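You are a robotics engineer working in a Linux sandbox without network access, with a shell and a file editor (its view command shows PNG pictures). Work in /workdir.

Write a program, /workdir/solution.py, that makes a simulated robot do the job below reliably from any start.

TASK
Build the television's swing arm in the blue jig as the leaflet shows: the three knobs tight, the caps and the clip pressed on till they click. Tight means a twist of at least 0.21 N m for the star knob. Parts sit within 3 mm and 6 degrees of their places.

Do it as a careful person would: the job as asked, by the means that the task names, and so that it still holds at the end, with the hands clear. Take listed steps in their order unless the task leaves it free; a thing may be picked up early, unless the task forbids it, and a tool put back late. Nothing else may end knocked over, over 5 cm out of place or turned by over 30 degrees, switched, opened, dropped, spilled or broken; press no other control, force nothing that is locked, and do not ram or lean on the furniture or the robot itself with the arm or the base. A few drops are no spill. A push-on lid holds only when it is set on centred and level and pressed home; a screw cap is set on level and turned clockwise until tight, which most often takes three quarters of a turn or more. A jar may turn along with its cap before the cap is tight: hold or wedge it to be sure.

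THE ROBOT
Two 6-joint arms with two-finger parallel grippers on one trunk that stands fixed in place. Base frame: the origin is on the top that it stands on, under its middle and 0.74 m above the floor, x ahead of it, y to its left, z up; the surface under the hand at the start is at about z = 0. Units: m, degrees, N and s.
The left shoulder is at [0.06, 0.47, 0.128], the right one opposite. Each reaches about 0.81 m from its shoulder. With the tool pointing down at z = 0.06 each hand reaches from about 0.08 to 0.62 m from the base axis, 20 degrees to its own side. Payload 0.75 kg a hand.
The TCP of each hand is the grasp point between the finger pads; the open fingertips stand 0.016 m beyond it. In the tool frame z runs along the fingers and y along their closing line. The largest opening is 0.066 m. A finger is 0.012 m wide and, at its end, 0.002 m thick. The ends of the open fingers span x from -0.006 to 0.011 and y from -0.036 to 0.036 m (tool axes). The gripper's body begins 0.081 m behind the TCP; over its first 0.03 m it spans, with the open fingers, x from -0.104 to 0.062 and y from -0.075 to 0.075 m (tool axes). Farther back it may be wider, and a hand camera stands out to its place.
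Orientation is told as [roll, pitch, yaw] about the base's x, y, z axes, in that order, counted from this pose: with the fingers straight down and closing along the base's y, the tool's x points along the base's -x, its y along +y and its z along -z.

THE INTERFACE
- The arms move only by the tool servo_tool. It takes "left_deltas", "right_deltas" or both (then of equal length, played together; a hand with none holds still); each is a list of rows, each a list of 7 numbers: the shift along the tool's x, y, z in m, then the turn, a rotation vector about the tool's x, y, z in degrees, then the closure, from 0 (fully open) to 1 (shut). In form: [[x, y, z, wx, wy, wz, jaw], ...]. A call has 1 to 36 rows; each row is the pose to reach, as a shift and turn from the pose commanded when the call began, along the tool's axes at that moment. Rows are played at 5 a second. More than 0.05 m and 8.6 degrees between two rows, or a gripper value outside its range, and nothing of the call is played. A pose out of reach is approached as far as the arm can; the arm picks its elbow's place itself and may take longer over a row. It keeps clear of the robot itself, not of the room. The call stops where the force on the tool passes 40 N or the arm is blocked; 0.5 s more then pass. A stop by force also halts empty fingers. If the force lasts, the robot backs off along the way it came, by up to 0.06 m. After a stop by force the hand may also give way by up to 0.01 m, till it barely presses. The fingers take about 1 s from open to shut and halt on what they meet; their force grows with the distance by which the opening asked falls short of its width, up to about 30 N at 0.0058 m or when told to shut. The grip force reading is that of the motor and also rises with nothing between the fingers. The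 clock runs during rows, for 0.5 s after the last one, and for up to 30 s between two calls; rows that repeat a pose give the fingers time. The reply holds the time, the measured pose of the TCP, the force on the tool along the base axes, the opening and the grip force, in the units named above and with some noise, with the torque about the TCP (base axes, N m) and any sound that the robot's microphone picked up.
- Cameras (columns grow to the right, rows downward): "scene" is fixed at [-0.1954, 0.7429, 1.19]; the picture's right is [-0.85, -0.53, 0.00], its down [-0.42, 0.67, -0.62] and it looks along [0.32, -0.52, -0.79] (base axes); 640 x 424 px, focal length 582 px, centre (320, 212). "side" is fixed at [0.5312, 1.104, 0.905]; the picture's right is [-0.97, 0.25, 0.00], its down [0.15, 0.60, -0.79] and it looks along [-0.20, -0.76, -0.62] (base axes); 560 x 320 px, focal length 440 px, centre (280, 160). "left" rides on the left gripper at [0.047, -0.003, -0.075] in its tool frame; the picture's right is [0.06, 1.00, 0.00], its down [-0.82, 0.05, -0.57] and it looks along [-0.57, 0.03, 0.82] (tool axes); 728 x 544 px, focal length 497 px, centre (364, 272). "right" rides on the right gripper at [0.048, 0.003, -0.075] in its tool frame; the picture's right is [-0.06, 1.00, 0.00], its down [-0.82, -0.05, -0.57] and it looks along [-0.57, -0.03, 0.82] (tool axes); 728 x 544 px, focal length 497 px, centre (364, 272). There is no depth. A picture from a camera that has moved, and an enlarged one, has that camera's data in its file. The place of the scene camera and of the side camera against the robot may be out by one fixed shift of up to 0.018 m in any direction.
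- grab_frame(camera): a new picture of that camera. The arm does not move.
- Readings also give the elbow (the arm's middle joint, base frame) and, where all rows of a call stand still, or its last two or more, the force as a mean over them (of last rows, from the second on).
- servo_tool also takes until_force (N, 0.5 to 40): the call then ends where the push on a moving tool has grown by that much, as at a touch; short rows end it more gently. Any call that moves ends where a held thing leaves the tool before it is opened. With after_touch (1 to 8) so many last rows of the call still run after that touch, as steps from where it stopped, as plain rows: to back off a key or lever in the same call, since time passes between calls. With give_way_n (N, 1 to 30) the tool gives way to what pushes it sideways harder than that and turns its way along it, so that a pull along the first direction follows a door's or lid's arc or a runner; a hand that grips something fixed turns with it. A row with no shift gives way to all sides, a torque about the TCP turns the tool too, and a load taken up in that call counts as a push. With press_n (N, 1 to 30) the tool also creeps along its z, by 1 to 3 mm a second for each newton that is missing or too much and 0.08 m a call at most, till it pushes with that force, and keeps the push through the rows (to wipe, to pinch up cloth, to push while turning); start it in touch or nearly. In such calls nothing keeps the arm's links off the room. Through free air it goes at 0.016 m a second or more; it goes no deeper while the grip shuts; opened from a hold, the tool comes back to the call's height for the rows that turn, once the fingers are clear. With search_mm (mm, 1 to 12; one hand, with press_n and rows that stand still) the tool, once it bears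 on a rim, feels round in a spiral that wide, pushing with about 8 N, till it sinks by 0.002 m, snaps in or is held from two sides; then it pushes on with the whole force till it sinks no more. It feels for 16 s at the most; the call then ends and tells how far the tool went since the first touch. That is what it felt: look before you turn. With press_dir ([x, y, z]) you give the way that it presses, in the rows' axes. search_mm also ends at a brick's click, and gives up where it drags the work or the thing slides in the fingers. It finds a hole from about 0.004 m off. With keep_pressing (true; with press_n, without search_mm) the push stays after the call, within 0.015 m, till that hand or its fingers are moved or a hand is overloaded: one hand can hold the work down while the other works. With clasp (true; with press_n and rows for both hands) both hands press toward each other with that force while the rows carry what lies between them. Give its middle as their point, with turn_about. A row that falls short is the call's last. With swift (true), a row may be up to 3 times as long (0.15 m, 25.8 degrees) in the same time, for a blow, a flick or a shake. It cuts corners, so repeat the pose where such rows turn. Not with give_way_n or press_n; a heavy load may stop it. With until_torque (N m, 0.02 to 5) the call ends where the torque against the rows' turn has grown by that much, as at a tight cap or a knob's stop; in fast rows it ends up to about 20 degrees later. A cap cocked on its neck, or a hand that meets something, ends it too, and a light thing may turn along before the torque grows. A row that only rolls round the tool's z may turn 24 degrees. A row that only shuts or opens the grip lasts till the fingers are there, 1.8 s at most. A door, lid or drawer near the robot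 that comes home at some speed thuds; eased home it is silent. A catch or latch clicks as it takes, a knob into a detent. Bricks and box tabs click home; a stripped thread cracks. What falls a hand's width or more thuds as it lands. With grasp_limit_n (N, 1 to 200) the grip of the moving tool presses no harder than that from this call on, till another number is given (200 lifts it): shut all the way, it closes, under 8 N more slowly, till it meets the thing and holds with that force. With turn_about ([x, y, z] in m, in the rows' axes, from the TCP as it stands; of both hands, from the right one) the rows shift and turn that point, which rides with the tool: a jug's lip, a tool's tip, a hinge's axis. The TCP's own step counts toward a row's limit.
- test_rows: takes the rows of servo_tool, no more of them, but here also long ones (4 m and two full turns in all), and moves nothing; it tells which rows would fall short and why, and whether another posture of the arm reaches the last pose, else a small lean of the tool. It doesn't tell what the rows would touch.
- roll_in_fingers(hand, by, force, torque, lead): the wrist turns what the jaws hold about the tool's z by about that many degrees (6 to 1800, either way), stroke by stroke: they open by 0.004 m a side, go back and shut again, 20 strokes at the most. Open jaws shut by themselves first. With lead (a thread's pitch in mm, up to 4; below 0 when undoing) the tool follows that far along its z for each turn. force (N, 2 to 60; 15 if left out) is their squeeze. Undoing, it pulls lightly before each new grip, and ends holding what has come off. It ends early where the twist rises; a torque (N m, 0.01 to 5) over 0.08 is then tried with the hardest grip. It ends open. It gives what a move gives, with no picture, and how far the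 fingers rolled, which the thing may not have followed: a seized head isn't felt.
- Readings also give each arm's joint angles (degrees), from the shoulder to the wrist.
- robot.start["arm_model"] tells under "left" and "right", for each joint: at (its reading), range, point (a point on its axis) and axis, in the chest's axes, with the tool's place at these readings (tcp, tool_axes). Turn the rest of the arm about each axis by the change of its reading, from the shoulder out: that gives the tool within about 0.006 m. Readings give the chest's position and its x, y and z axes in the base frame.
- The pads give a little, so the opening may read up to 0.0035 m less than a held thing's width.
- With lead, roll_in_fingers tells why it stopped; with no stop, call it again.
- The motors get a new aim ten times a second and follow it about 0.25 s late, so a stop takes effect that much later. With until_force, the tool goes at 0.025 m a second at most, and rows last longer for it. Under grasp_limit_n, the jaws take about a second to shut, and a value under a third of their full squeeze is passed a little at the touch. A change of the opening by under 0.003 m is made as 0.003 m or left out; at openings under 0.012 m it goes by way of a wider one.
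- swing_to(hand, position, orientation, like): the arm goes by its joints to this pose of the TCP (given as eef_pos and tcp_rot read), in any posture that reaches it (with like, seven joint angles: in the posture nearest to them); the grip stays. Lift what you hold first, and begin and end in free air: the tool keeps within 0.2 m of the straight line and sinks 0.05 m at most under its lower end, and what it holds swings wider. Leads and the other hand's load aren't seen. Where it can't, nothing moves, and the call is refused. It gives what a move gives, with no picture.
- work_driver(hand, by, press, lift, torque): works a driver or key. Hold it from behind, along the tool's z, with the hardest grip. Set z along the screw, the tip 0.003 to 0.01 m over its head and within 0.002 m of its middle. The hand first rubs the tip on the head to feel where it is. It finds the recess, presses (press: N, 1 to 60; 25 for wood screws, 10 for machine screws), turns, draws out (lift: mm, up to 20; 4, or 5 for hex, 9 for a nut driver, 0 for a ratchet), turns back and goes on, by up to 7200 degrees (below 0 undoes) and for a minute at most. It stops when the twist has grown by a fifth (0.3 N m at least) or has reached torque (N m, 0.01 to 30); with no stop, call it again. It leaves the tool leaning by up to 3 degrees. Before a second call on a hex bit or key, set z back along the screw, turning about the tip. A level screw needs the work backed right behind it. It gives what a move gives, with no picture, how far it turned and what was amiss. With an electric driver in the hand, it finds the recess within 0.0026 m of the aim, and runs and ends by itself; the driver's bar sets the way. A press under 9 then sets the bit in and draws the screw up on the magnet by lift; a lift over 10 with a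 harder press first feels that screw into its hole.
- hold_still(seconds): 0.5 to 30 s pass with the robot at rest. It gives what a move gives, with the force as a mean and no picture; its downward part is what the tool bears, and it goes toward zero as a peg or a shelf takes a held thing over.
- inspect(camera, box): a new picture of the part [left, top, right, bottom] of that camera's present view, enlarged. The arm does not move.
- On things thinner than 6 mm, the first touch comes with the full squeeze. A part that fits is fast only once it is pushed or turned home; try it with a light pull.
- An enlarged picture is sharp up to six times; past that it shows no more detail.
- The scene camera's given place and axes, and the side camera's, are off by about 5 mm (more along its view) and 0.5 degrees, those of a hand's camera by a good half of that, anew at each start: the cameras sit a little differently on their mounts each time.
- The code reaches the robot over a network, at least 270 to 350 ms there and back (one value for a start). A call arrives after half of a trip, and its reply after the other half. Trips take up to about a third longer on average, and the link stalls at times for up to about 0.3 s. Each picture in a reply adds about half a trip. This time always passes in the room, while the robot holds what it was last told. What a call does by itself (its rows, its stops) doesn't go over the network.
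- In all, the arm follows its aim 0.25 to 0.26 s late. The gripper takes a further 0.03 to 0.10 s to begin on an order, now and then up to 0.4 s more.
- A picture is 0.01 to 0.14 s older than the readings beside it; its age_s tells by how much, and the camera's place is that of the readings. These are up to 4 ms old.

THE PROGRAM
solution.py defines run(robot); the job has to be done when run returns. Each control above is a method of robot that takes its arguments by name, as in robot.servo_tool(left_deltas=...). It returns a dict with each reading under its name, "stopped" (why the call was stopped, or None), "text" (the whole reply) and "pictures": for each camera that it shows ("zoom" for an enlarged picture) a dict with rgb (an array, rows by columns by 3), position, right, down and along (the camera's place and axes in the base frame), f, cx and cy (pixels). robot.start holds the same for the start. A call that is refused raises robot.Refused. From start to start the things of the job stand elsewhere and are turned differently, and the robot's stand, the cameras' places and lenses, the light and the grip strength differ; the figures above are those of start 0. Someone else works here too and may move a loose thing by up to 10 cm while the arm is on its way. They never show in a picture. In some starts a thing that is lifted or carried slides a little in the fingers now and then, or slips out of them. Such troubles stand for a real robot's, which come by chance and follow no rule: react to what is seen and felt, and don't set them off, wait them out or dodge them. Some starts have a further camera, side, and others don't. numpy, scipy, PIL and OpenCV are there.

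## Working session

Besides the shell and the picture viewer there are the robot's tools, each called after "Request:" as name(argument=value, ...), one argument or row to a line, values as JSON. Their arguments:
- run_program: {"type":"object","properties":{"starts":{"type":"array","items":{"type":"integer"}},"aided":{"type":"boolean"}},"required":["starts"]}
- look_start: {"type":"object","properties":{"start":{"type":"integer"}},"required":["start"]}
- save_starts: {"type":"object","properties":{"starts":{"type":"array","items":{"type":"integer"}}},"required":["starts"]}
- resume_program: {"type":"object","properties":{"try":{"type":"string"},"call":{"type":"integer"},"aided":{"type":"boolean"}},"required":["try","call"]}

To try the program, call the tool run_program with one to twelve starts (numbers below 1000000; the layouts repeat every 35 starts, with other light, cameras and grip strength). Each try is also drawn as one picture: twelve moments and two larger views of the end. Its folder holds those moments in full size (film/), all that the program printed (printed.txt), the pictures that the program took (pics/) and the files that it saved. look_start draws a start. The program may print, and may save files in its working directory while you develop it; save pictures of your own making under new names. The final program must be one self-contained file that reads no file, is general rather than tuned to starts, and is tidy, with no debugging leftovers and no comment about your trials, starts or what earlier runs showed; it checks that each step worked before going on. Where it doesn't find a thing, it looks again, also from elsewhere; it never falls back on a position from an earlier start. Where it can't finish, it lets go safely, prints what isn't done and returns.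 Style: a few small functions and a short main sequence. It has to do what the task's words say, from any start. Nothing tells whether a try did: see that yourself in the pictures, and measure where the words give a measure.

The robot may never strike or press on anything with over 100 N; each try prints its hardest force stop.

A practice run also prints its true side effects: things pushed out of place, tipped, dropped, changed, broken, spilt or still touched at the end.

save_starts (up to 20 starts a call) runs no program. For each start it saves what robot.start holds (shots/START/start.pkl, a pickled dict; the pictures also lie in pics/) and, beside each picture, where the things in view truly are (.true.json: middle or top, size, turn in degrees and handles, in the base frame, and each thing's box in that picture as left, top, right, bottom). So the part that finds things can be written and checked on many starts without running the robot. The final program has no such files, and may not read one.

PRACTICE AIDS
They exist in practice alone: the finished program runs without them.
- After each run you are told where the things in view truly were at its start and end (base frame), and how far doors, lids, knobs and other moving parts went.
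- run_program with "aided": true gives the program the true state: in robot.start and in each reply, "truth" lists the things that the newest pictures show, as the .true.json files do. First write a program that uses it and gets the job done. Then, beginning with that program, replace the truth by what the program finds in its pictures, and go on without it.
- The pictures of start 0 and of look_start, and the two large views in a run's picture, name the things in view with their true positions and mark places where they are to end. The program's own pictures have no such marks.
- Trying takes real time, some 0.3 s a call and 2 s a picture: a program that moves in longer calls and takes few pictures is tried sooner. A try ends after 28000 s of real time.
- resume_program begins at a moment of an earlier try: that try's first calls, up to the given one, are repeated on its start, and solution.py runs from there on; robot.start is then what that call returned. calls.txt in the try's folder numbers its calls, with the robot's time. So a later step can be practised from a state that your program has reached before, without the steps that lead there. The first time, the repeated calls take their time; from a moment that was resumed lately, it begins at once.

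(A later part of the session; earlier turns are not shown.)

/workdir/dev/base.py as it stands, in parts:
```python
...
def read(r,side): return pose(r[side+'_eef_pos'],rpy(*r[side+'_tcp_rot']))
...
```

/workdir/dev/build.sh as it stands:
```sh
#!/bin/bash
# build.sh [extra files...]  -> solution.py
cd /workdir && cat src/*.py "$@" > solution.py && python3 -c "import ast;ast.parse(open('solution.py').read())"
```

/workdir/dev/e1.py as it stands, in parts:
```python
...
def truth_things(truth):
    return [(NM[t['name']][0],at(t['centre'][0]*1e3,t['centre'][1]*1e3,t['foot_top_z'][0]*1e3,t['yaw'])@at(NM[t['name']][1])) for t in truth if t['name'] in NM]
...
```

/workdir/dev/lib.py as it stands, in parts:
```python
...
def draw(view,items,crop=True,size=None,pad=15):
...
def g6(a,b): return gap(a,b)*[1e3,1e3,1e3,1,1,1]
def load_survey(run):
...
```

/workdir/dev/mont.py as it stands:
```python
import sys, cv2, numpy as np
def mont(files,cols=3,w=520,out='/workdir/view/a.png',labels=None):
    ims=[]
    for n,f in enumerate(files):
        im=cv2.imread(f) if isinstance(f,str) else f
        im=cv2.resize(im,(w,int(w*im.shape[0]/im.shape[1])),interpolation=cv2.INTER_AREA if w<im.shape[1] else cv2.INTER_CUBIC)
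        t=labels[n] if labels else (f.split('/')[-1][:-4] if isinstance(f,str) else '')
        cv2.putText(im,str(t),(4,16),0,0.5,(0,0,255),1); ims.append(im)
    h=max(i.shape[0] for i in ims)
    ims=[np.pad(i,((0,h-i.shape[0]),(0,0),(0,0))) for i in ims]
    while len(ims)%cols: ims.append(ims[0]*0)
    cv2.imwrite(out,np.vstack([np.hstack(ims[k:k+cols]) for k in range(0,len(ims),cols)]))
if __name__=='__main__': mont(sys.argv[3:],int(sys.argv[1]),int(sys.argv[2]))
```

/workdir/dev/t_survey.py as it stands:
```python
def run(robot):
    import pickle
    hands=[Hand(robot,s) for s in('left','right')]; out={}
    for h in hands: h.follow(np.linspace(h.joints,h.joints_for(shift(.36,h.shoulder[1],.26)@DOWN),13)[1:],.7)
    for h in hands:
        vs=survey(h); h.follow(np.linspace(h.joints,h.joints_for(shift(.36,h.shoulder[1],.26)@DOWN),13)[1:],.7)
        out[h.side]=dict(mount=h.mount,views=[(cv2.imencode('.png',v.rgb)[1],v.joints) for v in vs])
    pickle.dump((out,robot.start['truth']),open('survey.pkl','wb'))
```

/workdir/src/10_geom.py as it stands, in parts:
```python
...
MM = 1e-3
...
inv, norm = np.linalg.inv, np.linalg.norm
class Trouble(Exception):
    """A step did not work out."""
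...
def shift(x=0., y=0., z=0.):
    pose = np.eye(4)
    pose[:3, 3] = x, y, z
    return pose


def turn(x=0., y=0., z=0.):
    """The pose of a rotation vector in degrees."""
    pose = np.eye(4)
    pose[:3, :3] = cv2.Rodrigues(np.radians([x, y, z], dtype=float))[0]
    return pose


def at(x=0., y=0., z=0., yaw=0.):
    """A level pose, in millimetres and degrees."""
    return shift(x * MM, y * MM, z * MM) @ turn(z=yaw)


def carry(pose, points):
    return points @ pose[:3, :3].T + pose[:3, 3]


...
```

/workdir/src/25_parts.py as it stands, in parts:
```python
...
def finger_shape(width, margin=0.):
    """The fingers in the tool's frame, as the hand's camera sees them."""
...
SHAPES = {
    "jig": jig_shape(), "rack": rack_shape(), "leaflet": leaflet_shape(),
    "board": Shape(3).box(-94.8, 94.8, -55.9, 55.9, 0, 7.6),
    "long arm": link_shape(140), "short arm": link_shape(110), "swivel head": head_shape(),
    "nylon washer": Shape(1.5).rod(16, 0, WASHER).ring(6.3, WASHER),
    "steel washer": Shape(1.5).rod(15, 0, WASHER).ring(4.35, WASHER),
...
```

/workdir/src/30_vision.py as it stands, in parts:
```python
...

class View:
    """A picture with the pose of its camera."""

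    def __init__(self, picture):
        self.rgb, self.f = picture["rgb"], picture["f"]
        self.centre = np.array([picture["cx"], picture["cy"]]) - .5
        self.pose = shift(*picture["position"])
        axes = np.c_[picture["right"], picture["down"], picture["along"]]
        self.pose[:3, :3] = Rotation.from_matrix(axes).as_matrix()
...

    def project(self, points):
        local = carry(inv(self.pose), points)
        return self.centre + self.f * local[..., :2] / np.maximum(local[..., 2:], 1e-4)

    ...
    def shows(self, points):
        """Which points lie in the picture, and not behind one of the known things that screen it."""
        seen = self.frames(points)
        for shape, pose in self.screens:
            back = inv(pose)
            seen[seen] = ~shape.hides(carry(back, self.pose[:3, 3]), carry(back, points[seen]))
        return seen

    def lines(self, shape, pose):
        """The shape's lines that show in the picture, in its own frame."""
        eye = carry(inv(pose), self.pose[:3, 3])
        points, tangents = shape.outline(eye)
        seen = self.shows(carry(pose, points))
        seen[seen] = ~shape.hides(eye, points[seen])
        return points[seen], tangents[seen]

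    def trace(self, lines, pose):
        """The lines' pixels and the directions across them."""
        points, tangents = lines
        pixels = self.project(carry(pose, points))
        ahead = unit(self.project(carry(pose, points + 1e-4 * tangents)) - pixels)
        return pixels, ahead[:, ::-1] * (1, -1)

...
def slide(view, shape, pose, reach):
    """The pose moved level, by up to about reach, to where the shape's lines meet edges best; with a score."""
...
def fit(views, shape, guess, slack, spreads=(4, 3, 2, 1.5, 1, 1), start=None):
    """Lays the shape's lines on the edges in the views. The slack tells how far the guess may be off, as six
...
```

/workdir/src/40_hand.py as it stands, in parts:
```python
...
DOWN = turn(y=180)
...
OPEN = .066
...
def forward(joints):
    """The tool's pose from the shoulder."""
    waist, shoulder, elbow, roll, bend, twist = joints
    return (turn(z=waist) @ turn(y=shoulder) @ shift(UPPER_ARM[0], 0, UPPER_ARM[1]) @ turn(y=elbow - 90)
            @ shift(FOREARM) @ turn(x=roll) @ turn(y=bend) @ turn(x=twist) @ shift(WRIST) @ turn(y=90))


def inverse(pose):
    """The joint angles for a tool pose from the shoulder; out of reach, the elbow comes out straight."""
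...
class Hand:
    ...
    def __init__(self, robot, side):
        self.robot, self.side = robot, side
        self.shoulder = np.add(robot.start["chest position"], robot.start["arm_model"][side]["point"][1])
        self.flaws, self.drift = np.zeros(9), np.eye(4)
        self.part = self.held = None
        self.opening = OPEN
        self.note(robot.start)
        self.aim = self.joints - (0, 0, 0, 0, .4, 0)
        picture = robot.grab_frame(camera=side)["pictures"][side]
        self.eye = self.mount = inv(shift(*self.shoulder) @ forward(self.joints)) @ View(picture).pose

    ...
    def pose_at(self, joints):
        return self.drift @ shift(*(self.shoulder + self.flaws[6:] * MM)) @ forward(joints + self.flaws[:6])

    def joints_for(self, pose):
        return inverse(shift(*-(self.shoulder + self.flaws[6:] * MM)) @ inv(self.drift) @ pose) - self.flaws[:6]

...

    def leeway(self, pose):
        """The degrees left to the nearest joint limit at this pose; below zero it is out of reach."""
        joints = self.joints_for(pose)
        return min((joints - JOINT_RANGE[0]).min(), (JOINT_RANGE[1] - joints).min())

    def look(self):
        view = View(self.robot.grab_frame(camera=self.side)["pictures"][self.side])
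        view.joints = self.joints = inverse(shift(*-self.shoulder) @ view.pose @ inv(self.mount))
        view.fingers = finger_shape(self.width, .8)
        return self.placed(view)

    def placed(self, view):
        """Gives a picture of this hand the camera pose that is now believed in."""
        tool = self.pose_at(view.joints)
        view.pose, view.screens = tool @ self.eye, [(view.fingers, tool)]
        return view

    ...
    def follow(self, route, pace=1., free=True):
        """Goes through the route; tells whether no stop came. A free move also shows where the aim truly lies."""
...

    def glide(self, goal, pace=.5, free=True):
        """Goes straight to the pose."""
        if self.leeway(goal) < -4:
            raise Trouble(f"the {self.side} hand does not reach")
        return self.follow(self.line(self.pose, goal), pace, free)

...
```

```bash
cd /workdir && cat > src/50_calibrate.py <<'E'
# ---------------------------------------------------------------- getting to know the arms

HIGH = .26
SURVEY = [(.30, -15, 0), (.38, -60, 15), (.46, -60, 60), (.30, -45, 120), (.30, 15, 120), (.38, 0, 90), (.38, -15, 60),
          (.46, -72, 0), (.46, -42, -50), (.46, -45, -120), (.30, -30, -120), (.22, -45, -60)]


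def survey(hand, aside=0):
    """Pictures of the hand's side of the bench from high up."""
    side, views = np.sign(hand.shoulder[1]), []
    for reach, bearing, twist in SURVEY:
        goal = shift(*hand.shoulder[:2], HIGH) @ turn(z=side * bearing) @ shift(reach) @ turn(z=side * twist + aside)
        hand.swing(goal @ DOWN)
        views.append(hand.look())
    return views


def find_eye(hand, views):
    """Sets the camera's place on the hand by the open fingers, which stand out in the mean of the views,
    and its colour cast by the grey bench."""
    mean = copy.copy(views[0])
    mean.rgb = np.exp(sum(np.log(view.rgb + np.float32(30)) for view in views) / len(views)) - 30
    mean.pose, mean.screens = hand.mount, []
    fingers = finger_shape(OPEN)
    fits = [fit([mean], fingers, np.eye(4), (4, 4, 4, .3, .3, .3), (14, 10, 8, 6, 4, 3, 2, 1), at(x, y, z))
            for x in (-2, 2) for y in (-2, 2) for z in (-4, 0, 4)]
    hand.eye = inv(max(fits, key=second)[0]) @ hand.mount
    tones = np.log(np.concatenate([view.rgb[:150:6, ::6].reshape(-1, 3) for view in views]) + 1.)
    tones = tones[(tones.min(1) > 4.3) & (tones.max(1) < 5.4)]
    tints = tones - tones.mean(1, keepdims=True)
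    hand.cast = np.exp(np.median(tints[norm(tints - np.median(tints, 0), axis=1) < .12], 0))


def guess_jig(views):
    """The two ways in which the jig may lie on the large blue patch before the robot."""
    grid = np.stack([*np.mgrid[.1:.55:.006, -.42:.42:.006], np.full((75, 140), .011)], -1)
    votes = np.zeros(grid.shape[:2])
    for view in views:
        seen = view.shows(grid)
        columns, rows = view.project(grid[seen]).astype(int).T
        votes[seen] += view.mask("blue")[rows, columns] - .5
    labels, count = ndimage.label(ndimage.binary_opening(votes > 0, iterations=3))
    if not count:
        raise Trouble("the jig is not in sight")
    patch = grid[labels == np.bincount(labels[labels > 0]).argmax()]
    middle, (length, breadth), yaw = cv2.minAreaRect(patch[:, :2].astype(np.float32) / MM)
    return [at(*middle, 0, yaw + 90 * (length < breadth) + flip) @ at(-130, 13) for flip in (0, 180)]


def sighting(view, shape, pose, doubt):
    """Where a large shape seems to be, from a camera that may be off by so many degrees; with a score."""
    yaws = np.arange(-(doubt // 2), doubt // 2 + 1) * 2.5
    start, _ = max((slide(view, shape, pose @ turn(z=yaw), .012 * doubt) for yaw in yaws), key=second)
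    spreads = np.geomspace(3 + 2.5 * doubt, 1, 9)
    return fit([view], shape, start, np.array([4, 4, 4, .8, .8, .8]) * doubt, spreads)


def calibrate(hands, views, jig, sightings):
    """Sets the flaws of both arms so that their sightings of the jig agree. Gives the jig's pose."""
    traces = []
    for view, (pose, score) in zip(views, sightings):
        points, tangents = view.lines(SHAPES["jig"], pose)
        if score > .45 and len(points) > 150:
            every = len(points) // 50
            traces.append((view, points[::every], *view.trace((points[::every], tangents[::every]), pose)))
    if any(sum(view.hand is hand for view, *_ in traces) < 2 for hand in hands):
        raise Trouble("the jig is not seen well")

    def errors(values):
        for hand, flaws in zip(hands, values[3:].reshape(2, 9)):
            hand.flaws = flaws
        return np.concatenate([hand.oddness() for hand in hands] + [
            np.arcsinh(((view.hand.placed(view).project(carry(jig @ at(*values[:2], 0, values[2]), points))
                         - pixels) * normals).sum(1) / 3) / 1.5 for view, points, pixels, normals in traces])

    values = least_squares(errors, np.r_[0, 0, 0, hands[0].flaws, hands[1].flaws], ftol=1e-3).x
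    errors(values)
    return jig @ at(*values[:2], 0, values[2])


def find_jig(hands, views):
    ways = [(jig, [sighting(view, SHAPES["jig"], jig, 4) for view in views]) for jig in guess_jig(views)]
    jig = calibrate(hands, views, *max(ways, key=lambda way: sum(map(second, way[1]))))
    return calibrate(hands, views, jig, [sighting(view, SHAPES["jig"], jig, 1) for view in views])


E
python3 - <<'E'
s=open('/workdir/src/40_hand.py').read()
s=s.replace('''    def leeway(self, pose):''','''    def oddness(self):
        """The flaws, and the error that they leave at rest, in units of what is usual."""
        rest = inverse(shift(.3, 0, .08) @ DOWN)
        error = (forward(rest + self.flaws[:6]) - forward(rest))[:3, 3] / MM + self.flaws[6:]
        return np.r_[self.flaws[:6] / (.7, .7, .7, 3, 3, 3), error / 4]

    def leeway(self, pose):''')
s=s.replace('''        view.fingers = finger_shape(self.width, .8)''','''        view.hand, view.fingers = self, finger_shape(self.width, .8)''')
s=s.replace('''    def glide(self, goal''','''    def swing(self, goal):
        """Goes to the pose by the joints."""
        if not any(self.follow(np.linspace(self.joints, self.joints_for(goal), 13)[1:], pace) for pace in (1, .5, .3)):
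            raise Trouble(f"the {self.side} arm is held up")

    def glide(self, goal''')
s=s.replace("self.flaws, self.drift = np.zeros(9), np.eye(4)","self.flaws, self.drift, self.cast = np.zeros(9), np.eye(4), np.ones(3)")
open('/workdir/src/40_hand.py','w').write(s)
s=open('/workdir/src/30_vision.py').read()
s=s.replace('''class View:''','''COLOURS = {  # the least and the most hue (degrees, from -60), saturation and brightness
    "blue": ((190, .25, 25), (235, 1, 400)), "green": ((85, .35, 25), (165, 1, 400)),
    "yellow": ((41, .45, 60), (68, 1, 400)), "brown": ((17, .35, 25), (48, 1, 400)),
    "red": ((-20, .45, 35), (14, 1, 400)), "dark": ((-60, 0, 0), (300, .3, 85)),
}


class View:''')
s=s.replace('''    def project(self, points):''','''    def mask(self, colour):
        shades = cv2.cvtColor(cv2.blur(self.rgb, (3, 3)) / self.hand.cast.astype(np.float32), cv2.COLOR_RGB2HSV)
        shades[..., 0] = (shades[..., 0] + 60) % 360 - 60
        return cv2.inRange(shades, *COLOURS[colour]) > 0

    def project(self, points):''')
open('/workdir/src/30_vision.py','w').write(s)
E
cat > dev/v5.py <<'E'
from lib import *
for run in sys.argv[1:]:
    hands,V,truth=load_survey(run); views=sum(V.values(),[]); t=time.time()
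    for h in hands: find_eye(h,V[h]); [h.placed(v) for v in V[h]]; print(g6(h.mount,h.eye),h.cast)
    print(time.time()-t,[g6(np.eye(4),j) for j in guess_jig(views)],time.time()-t)
    jig=find_jig(hands,views); print(g6(np.eye(4),jig),time.time()-t)
    for h in hands: print(h.flaws,h.oddness())
    for v in views:
        P,sc=sighting(v,SHAPES['jig'],jig,.5); tool=v.hand.pose_at(v.joints)@shift(0,0,.2)
        if sc: print(v.hand.side,round(sc,2),len(v.lines(SHAPES['jig'],P)[0]),g6(tool,jig@inv(P)@tool).round(1))
    import e0
    for n,T in e0.truth_things(truth):
        P,sc=fit(views,SHAPES[n],T,(5,5,.01,.01,.01,2),(5,4,3,2,1,1)); print(n,T[:2,3],g6(T,P)[[0,1,5]].round(1),round(sc,2))
E
head -5 dev/e1.py | grep -v "import base" > dev/e0.py; cd dev; python3 v5.py 010_start16 010_start26
```

```text
[ 1.0929  0.0585 -5.7816 -0.2821 -0.0569 -0.2695] [0.9959 1.0098 0.9945]
[-0.2411 -0.0157  1.3289  0.3893  0.1005  0.0548] [1.0129 1.0091 0.9784]Traceback (most recent call last):
  File "/workdir/dev/v5.py", line 5, in <module>
    print(time.time()-t,[g6(np.eye(4),j) for j in guess_jig(views)],time.time()-t)
                                                  ~~~~~~~~~^^^^^^^
  File "/workdir/src/50_calibrate.py", line 36, in guess_jig
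    grid = np.stack([*np.mgrid[.1:.55:.006, -.42:.42:.006], np.full((75, 140), .011)], -1)
    raise ValueError('all input arrays must have the same shape')
ValueError: all input arrays must have the same shape
```

```bash
cd /workdir && sed -i 's|grid = np.stack(\[\*np.mgrid\[.1:.55:.006, -.42:.42:.006\], np.full((75, 140), .011)\], -1)|grid = np.mgrid[100:550:6, -420:420:6, 11:12].T[0] * MM|' src/50_calibrate.py && cd dev; python3 v5.py 010_start16 010_start26
```

```text
[ 1.0929  0.0585 -5.7816 -0.2821 -0.0569 -0.2695] [0.9959 1.0098 0.9945]
[-0.2411 -0.0157  1.3289  0.3893  0.1005  0.0548] [1.0129 1.0091 0.9784]
0.24091124534606934 [array([ 327., -163.,    0.,    0.,    0.,   90.]), array([353.,  97.,   0.,  -0.,  -0., -90.])] 0.43788671493530273
[339.0011 104.3038   0.       0.       0.     -89.9519] 3.835207223892212
[ 0.8217 -0.0891  0.4861 -2.4652  0.6394  1.2052  4.151   2.2849  0.773 ] [ 1.1739 -0.1273  0.6945 -0.8217  0.2131  0.4017 -0.0039 -0.5094 -0.2699]
[-0.8295 -0.2104 -0.0283  2.6463 -1.755   1.0682 -6.033  -2.6885 -0.8138] [-1.185  -0.3006 -0.0404  0.8821 -0.585   0.3561  0.0039  0.5094  0.1913]
left 0.77 224 [ 0.8 -0.8 -2.7 -0.8  0.6 -0.1]
left 0.76 324 [-0.3  1.3 -0.7 -0.4  0.4  0.2]
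left 0.74 920 [-0.3 -0.   0.6  0.1  0.1  0.1]
left 0.73 1215 [ 0.  -0.5 -2.1 -0.2 -0.1  0. ]
left 0.75 886 [-0.4 -0.2  0.8  0.1  0.1  0.1]
left 0.62 868 [ 0.4 -0.6  0.4 -0.   0.   0.1]
left 0.7 1178 [-0.   0.4  1.5  0.2  0.2  0. ]
right 0.85 247 [-0.4  0.4  0.3 -0.2  0.2 -0.1]
right 0.77 515 [ 0.6 -0.6  0.3 -0.1  0.3  0. ]
right 0.71 1101 [ 0.   0.1  0.6 -0.   0.2  0. ]
right 0.7 1379 [-0.3  0.1  1.4 -0.1  0.2 -0.1]
right 0.74 879 [-0.2 -0.   1.   0.   0.3 -0.1]
right 0.73 910 [ 0.1  0.4  1.4  0.2  0.3 -0.1]
right 0.74 1219 [ 0.1 -0.7  1.  -0.2  0.4 -0. ]
nylon washer [ 0.272 -0.35 ] [ 1.6 -0.5  0. ] 0.62
bush [ 0.634 -0.376] [ 2.6 -2.1 -0. ] 0.44
long arm [0.1962 0.1593] [ 0.4 -1.2 -0. ] 0.6
steel washer [ 0.336 -0.348] [ 1.3 -1.1  0. ] 0.62
nylon washer [ 0.274 -0.414] [ 1.8 -0.2  0. ] 0.66
bush [ 0.498 -0.306] [ 2.1 -2.  -0. ] 0.55
short arm [0.3122 0.4209] [ 0.8 -0.7  0.6] 0.51
steel washer [ 0.338 -0.412] [ 1.7 -1.3 -0. ] 0.55
nylon washer [ 0.276 -0.478] [ 1.4 -2.1 -0. ] 0.52
bush [ 0.375 -0.256] [ 1.  -1.8  0. ] 0.55
swivel head [0.086  0.2794] [ 1.4 -1.9  0.7] 0.53
steel washer [ 0.34  -0.476] [ 1.7 -1.5 -0. ] 0.5
knob [ 0.433 -0.4  ] [ 2.4 -1.9 -0.1] 0.7
knob [ 0.19 -0.41] [ 0.7 -2.   0.4] 0.61
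knob [ 0.444 -0.129] [ 2.3 -1.2  0.2] 0.7
[ 7.1366  1.1875 -9.1489 -0.4226 -0.2692 -0.1597] [1.1016 1.0299 0.8815]
[ 1.6228 -1.2425 -1.3211  0.3804 -0.2638  0.2065] [1.0416 1.0349 0.9283]
0.22275328636169434 [array([327., -55.,   0.,   0.,   0.,  90.]), array([353., 205.,   0.,  -0.,  -0., -90.])] 0.4149136543273926
[339.7139 207.1466   0.      -0.      -0.     -90.139 ] 3.811016321182251
[ 0.9335 -0.537   0.0085 -3.5516 -2.5159  4.5906 -7.0059  5.8741 -2.0961] [ 1.3335 -0.7672  0.0122 -1.1839 -0.8386  1.5302  0.2876 -0.3428  0.33  ]
[-0.3555 -0.0141  0.1339  0.5486 -0.8413 -1.7477 -3.5411  1.3454  0.1392] [-0.5079 -0.0202  0.1913  0.1829 -0.2804 -0.5826 -0.2876  0.3428 -0.1151]
left 0.81 531 [ 0.5 -0.1 -2.2 -0.6  0.6 -0.1]
left 0.15 491 [-6.4  1.9  1.5  0.1 -0.  -0.1]
left 0.78 554 [ 0.1  0.6  1.5  0.   0.4 -0.1]
left 0.78 1081 [ 0.3 -0.5 -0.4 -0.2  0.3  0.1]
left 0.87 421 [-0.1 -0.1  1.5 -0.   0.4  0.1]
left 0.78 1036 [ 0.6 -0.5  1.2 -0.1  0.5  0.1]
left 0.8 772 [-0.4  0.6 -0.3  0.   0.6  0.2]
right 0.66 92 [ 4.1  7.   4.8 -0.5 -0.6  0.6]
right 0.89 176 [ 0.7 -0.7  2.9 -0.4  0.1  0. ]
right 0.82 1064 [ 0.1  0.2  0.1  0.1  0.2 -0. ]
right 0.78 1321 [ 0.1  0.6 -0.8  0.1  0.1  0. ]
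right 0.78 1344 [-0.   0.1  0.3  0.   0.2 -0.1]
right 0.8 630 [ 0.2  0.2 -0.2  0.2  0.1 -0. ]
right 0.77 1531 [-0.  -0.2  0.5 -0.1  0.3 -0. ]
nylon washer [ 0.276 -0.217] [0.9 2.4 0. ] 0.72
bush [0.486 0.021] [ 1.9  1.1 -0. ] 0.69
long arm [0.2286 0.5023] [2.6 0.8 0.1] 0.38
steel washer [ 0.34  -0.224] [0.5 1.6 0. ] 0.68
nylon washer [ 0.269 -0.28 ] [ 0.3  2.  -0. ] 0.81
bush [ 0.277 -0.459] [0.  2.8 0. ] 0.65
short arm [0.0413 0.0812] [2.2 0.7 1. ] 0.43
steel washer [ 0.333 -0.287] [-0.1  1.2  0. ] 0.68
nylon washer [ 0.262 -0.344] [-0.2  2.4  0. ] 0.74
bush [ 0.157 -0.133] [ 1.2  1.5 -0. ] 0.67
swivel head [0.3991 0.573 ] [ 1.1  1.6 -3.3] 0.16
steel washer [ 0.325 -0.351] [0.4 1.7 0. ] 0.63
knob [ 0.139 -0.225] [0.  2.8 0.3] 0.76
knob [ 0.508 -0.196] [ 2.4  1.  -0.4] 0.54
knob [ 0.428 -0.431] [ 0.5 -0.7 -0.3] 0.58
```

```bash
cd /workdir/dev && cat > v6.py <<'E'
from lib import *
hands,V,truth=load_survey('010_start26'); ims=[]
for h in hands:
    find_eye(h,V[h]); views=V[h]
    mean = copy.copy(views[0]); mean.rgb = (np.exp(sum(np.log(view.rgb + np.float32(30)) for view in views) / len(views)) - 30).astype(np.uint8); mean.pose, mean.screens = h.eye, []
    ims.append(draw(mean,[(finger_shape(OPEN),np.eye(4))],False)); print(fit([mean],finger_shape(OPEN),np.eye(4),(1,1,1,.1,.1,.1)))
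mont(ims,2,728)
E
python3 v6.py
```

```text
(array([[ 1.    , -0.0003,  0.0003,  0.    ],
       [ 0.0003,  1.    , -0.0004,  0.    ],
       [-0.0003,  0.0004,  1.    , -0.    ],
       [ 0.    ,  0.    ,  0.    ,  1.    ]]), np.float64(0.9833742845122401))
(array([[ 1.    ,  0.0003,  0.0003,  0.    ],
       [-0.0003,  1.    ,  0.0004, -0.    ],
       [-0.0003, -0.0004,  1.    , -0.    ],
       [ 0.    ,  0.    ,  0.    ,  1.    ]]), np.float64(0.9762768074999446))
```

View /workdir/view/a.png

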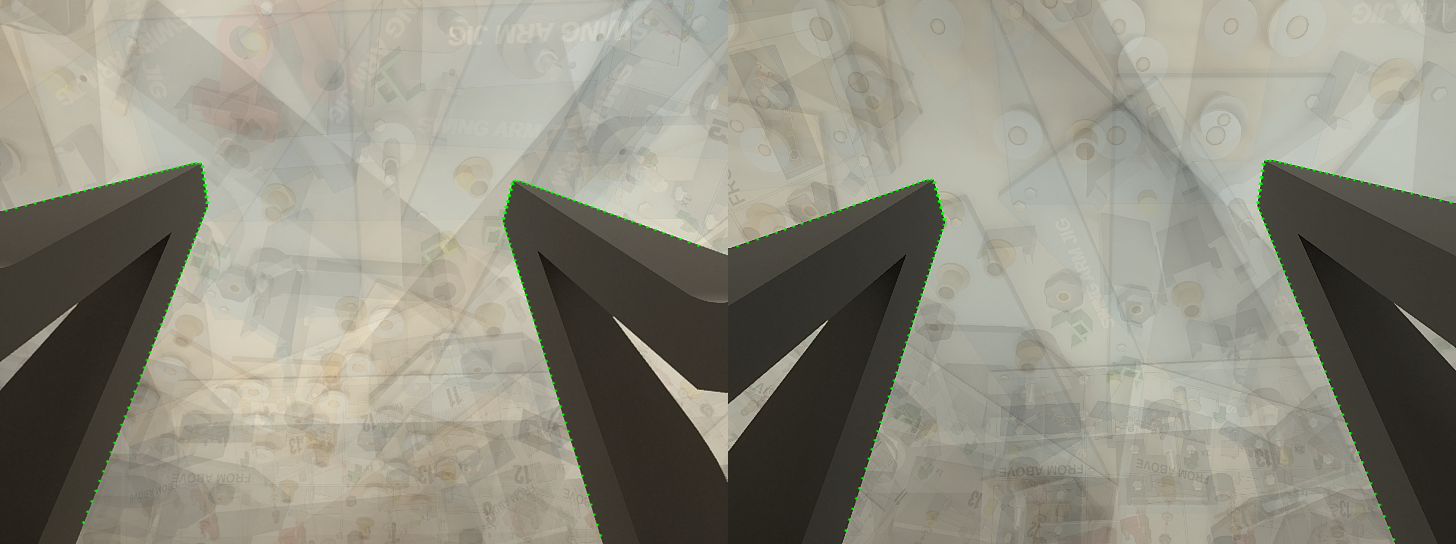

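```bash
cd /workdir && python3 - <<'E'
s=open('src/40_hand.py').read()
s=s.replace("self.flaws[6:]","self.flaws[6:9]").replace("np.zeros(9), np.eye(4), np.ones(3)","np.zeros(12), np.eye(4), np.ones(3)")
s=s.replace("error / 4]","error / 4, self.flaws[9:] / .4]").replace("tool @ self.eye, [","tool @ turn(*self.flaws[9:]) @ self.eye, [")
open('src/40_hand.py','w').write(s)
s=open('src/50_calibrate.py').read()
s=s.replace("reshape(2, 9)","reshape(2, -1)")
s=s.replace('''    fits = [fit([mean], fingers, np.eye(4), (4, 4, 4, .3, .3, .3), (14, 10, 8, 6, 4, 3, 2, 1), at(x, y, z))
            for x in (-2, 2) for y in (-2, 2) for z in (-4, 0, 4)]
''','''    starts = [hand.mount @ at(*step) @ inv(hand.mount) for step in itertools.product((-3, 3), (-3, 3), (-10, 0, 10))]
    fits = [fit([mean], fingers, np.eye(4), (8, 8, 8, .3, .3, .3), (18, 14, 10, 8, 6, 4, 3, 2, 1), start)
            for start in starts]
''')
open('src/50_calibrate.py','w').write(s)
s=open('dev/lib.py').read().replace("np.zeros(9)","np.zeros(12)"); open('dev/lib.py','w').write(s)
E
cd dev; python3 v5.py 010_start16 010_start26 | grep -v -E "washer|bush|knob"; cd ..; dev/build.sh dev/t_survey.py
```

```text
[ 1.0921  0.0599 -5.7864 -0.2812 -0.0555 -0.2691] [0.9959 1.0098 0.9945]
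[-0.2413 -0.0166  1.3287  0.3888  0.1003  0.0547] [1.0129 1.0091 0.9784]
0.2904195785522461 [array([ 327., -163.,    0.,    0.,    0.,   90.]), array([353.,  97.,   0.,  -0.,  -0., -90.])] 0.4936544895172119
[338.6748 104.5002   0.       0.       0.     -89.9235] 4.22170615196228
[ 0.7804 -0.0036  0.4589 -2.3974  0.6857  1.0811  4.0883  2.3805  1.4247  0.1808 -0.0646  0.0192] [ 1.1148 -0.0052  0.6556 -0.7991  0.2286  0.3604 -0.0055 -0.48   -0.184   0.452  -0.1616  0.0481]
[-0.7915 -0.1153  0.067   2.5825 -1.89    1.0902 -6.2507 -2.7831  1.1952 -0.1354  0.0672  0.0194] [-1.1307 -0.1647  0.0957  0.8608 -0.63    0.3634  0.0055  0.48    0.441  -0.3384  0.1681  0.0485]
left 0.77 222 [ 0.7 -0.3 -3.1 -0.7  0.5 -0.1]
left 0.76 324 [-0.3  0.4 -1.  -0.6  0.3  0.2]
left 0.74 920 [-0.3  0.   0.4  0.1 -0.   0.1]
left 0.73 1217 [ 0.1 -0.3 -2.3 -0.2 -0.2 -0. ]
left 0.75 886 [-0.1 -0.1  0.8  0.1 -0.   0. ]
left 0.62 869 [-0.  -0.2  0.2  0.   0.1  0.1]
left 0.7 1178 [ 0.5  0.5  1.4  0.2  0.  -0. ]
right 0.85 247 [-0.1  0.4 -0.8 -0.1  0.1 -0.1]
right 0.78 515 [ 0.2  0.2 -0.5  0.1  0.3  0.1]
right 0.7 1104 [-0.4  0.   1.5 -0.1  0.2 -0. ]
right 0.7 1352 [-0.   0.2  0.6 -0.1  0.1 -0. ]
right 0.74 879 [ 0.1  0.   0.4  0.1  0.2 -0. ]
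right 0.73 909 [ 0.1 -0.1  0.7  0.1  0.3 -0. ]
right 0.74 1218 [ 0.3 -0.3  0.4 -0.1  0.3  0. ]
long arm [0.1962 0.1593] [-0.2 -0.9  0.1] 0.58
short arm [0.3122 0.4209] [ 0.6 -0.5  0.3] 0.49
swivel head [0.086  0.2794] [ 0.6 -0.9  0.6] 0.52
[ 7.1361  1.1905 -9.153  -0.4214 -0.2679 -0.1589] [1.1016 1.0299 0.8815]
[ 1.6231 -1.2432 -1.3219  0.3801 -0.2638  0.2063] [1.0416 1.0349 0.9283]
0.25774359703063965 [array([327., -55.,   0.,   0.,   0.,  90.]), array([353., 205.,   0.,  -0.,  -0., -90.])] 0.4386270046234131
[339.6187 207.0309   0.      -0.      -0.     -90.1383] 3.6663002967834473
[ 0.8662 -0.4736  0.1053 -3.4044 -2.6134  4.4082 -7.2434  5.8244 -1.0294  0.1688 -0.0532  0.0784] [ 1.2375 -0.6765  0.1505 -1.1348 -0.8711  1.4694  0.2372 -0.3178  0.3773  0.4221 -0.133   0.1959]
[-0.3896  0.0564  0.0579  0.5742 -0.7702 -1.7155 -3.4906  1.3373  0.6076 -0.0747  0.0075 -0.0305] [-0.5565  0.0806  0.0827  0.1914 -0.2567 -0.5718 -0.2372  0.3178  0.0083 -0.1868  0.0188 -0.0762]
left 0.81 531 [ 0.5 -0.1 -2.4 -0.6  0.6 -0.1]
left 0.15 491 [-6.5  1.   1.5  0.4 -0.1 -0.1]
left 0.78 555 [ 0.1  0.6  1.4  0.   0.4 -0.1]
left 0.78 1081 [ 0.4 -0.5 -0.5 -0.1  0.3  0. ]
left 0.87 421 [ 0.2  0.   1.5 -0.   0.3  0. ]
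left 0.78 1036 [ 0.2 -0.1  1.1 -0.1  0.6  0. ]
left 0.8 772 [ 0.   0.4 -0.3 -0.1  0.5  0.1]
right 0.65 92 [ 4.   6.9  4.7 -0.4 -0.6  0.6]
right 0.89 176 [ 0.6 -0.4  2.8 -0.4  0.1  0.1]
right 0.82 1065 [ 0.2  0.1 -0.2  0.1  0.1  0. ]
right 0.78 1321 [ 0.2  0.4 -1.1  0.1  0.   0.1]
right 0.78 1344 [ 0.1  0.1  0.   0.   0.1 -0.1]
right 0.8 630 [ 0.1  0.  -0.4  0.2  0.  -0. ]
right 0.77 1531 [ 0.1 -0.1  0.3 -0.1  0.2 -0. ]
long arm [0.2286 0.5023] [2.6 0.7 0.1] 0.38
short arm [0.0413 0.0812] [1.9 1.1 0.8] 0.45
swivel head [0.3991 0.573 ] [ 1.1  1.4 -3. ] 0.17
```

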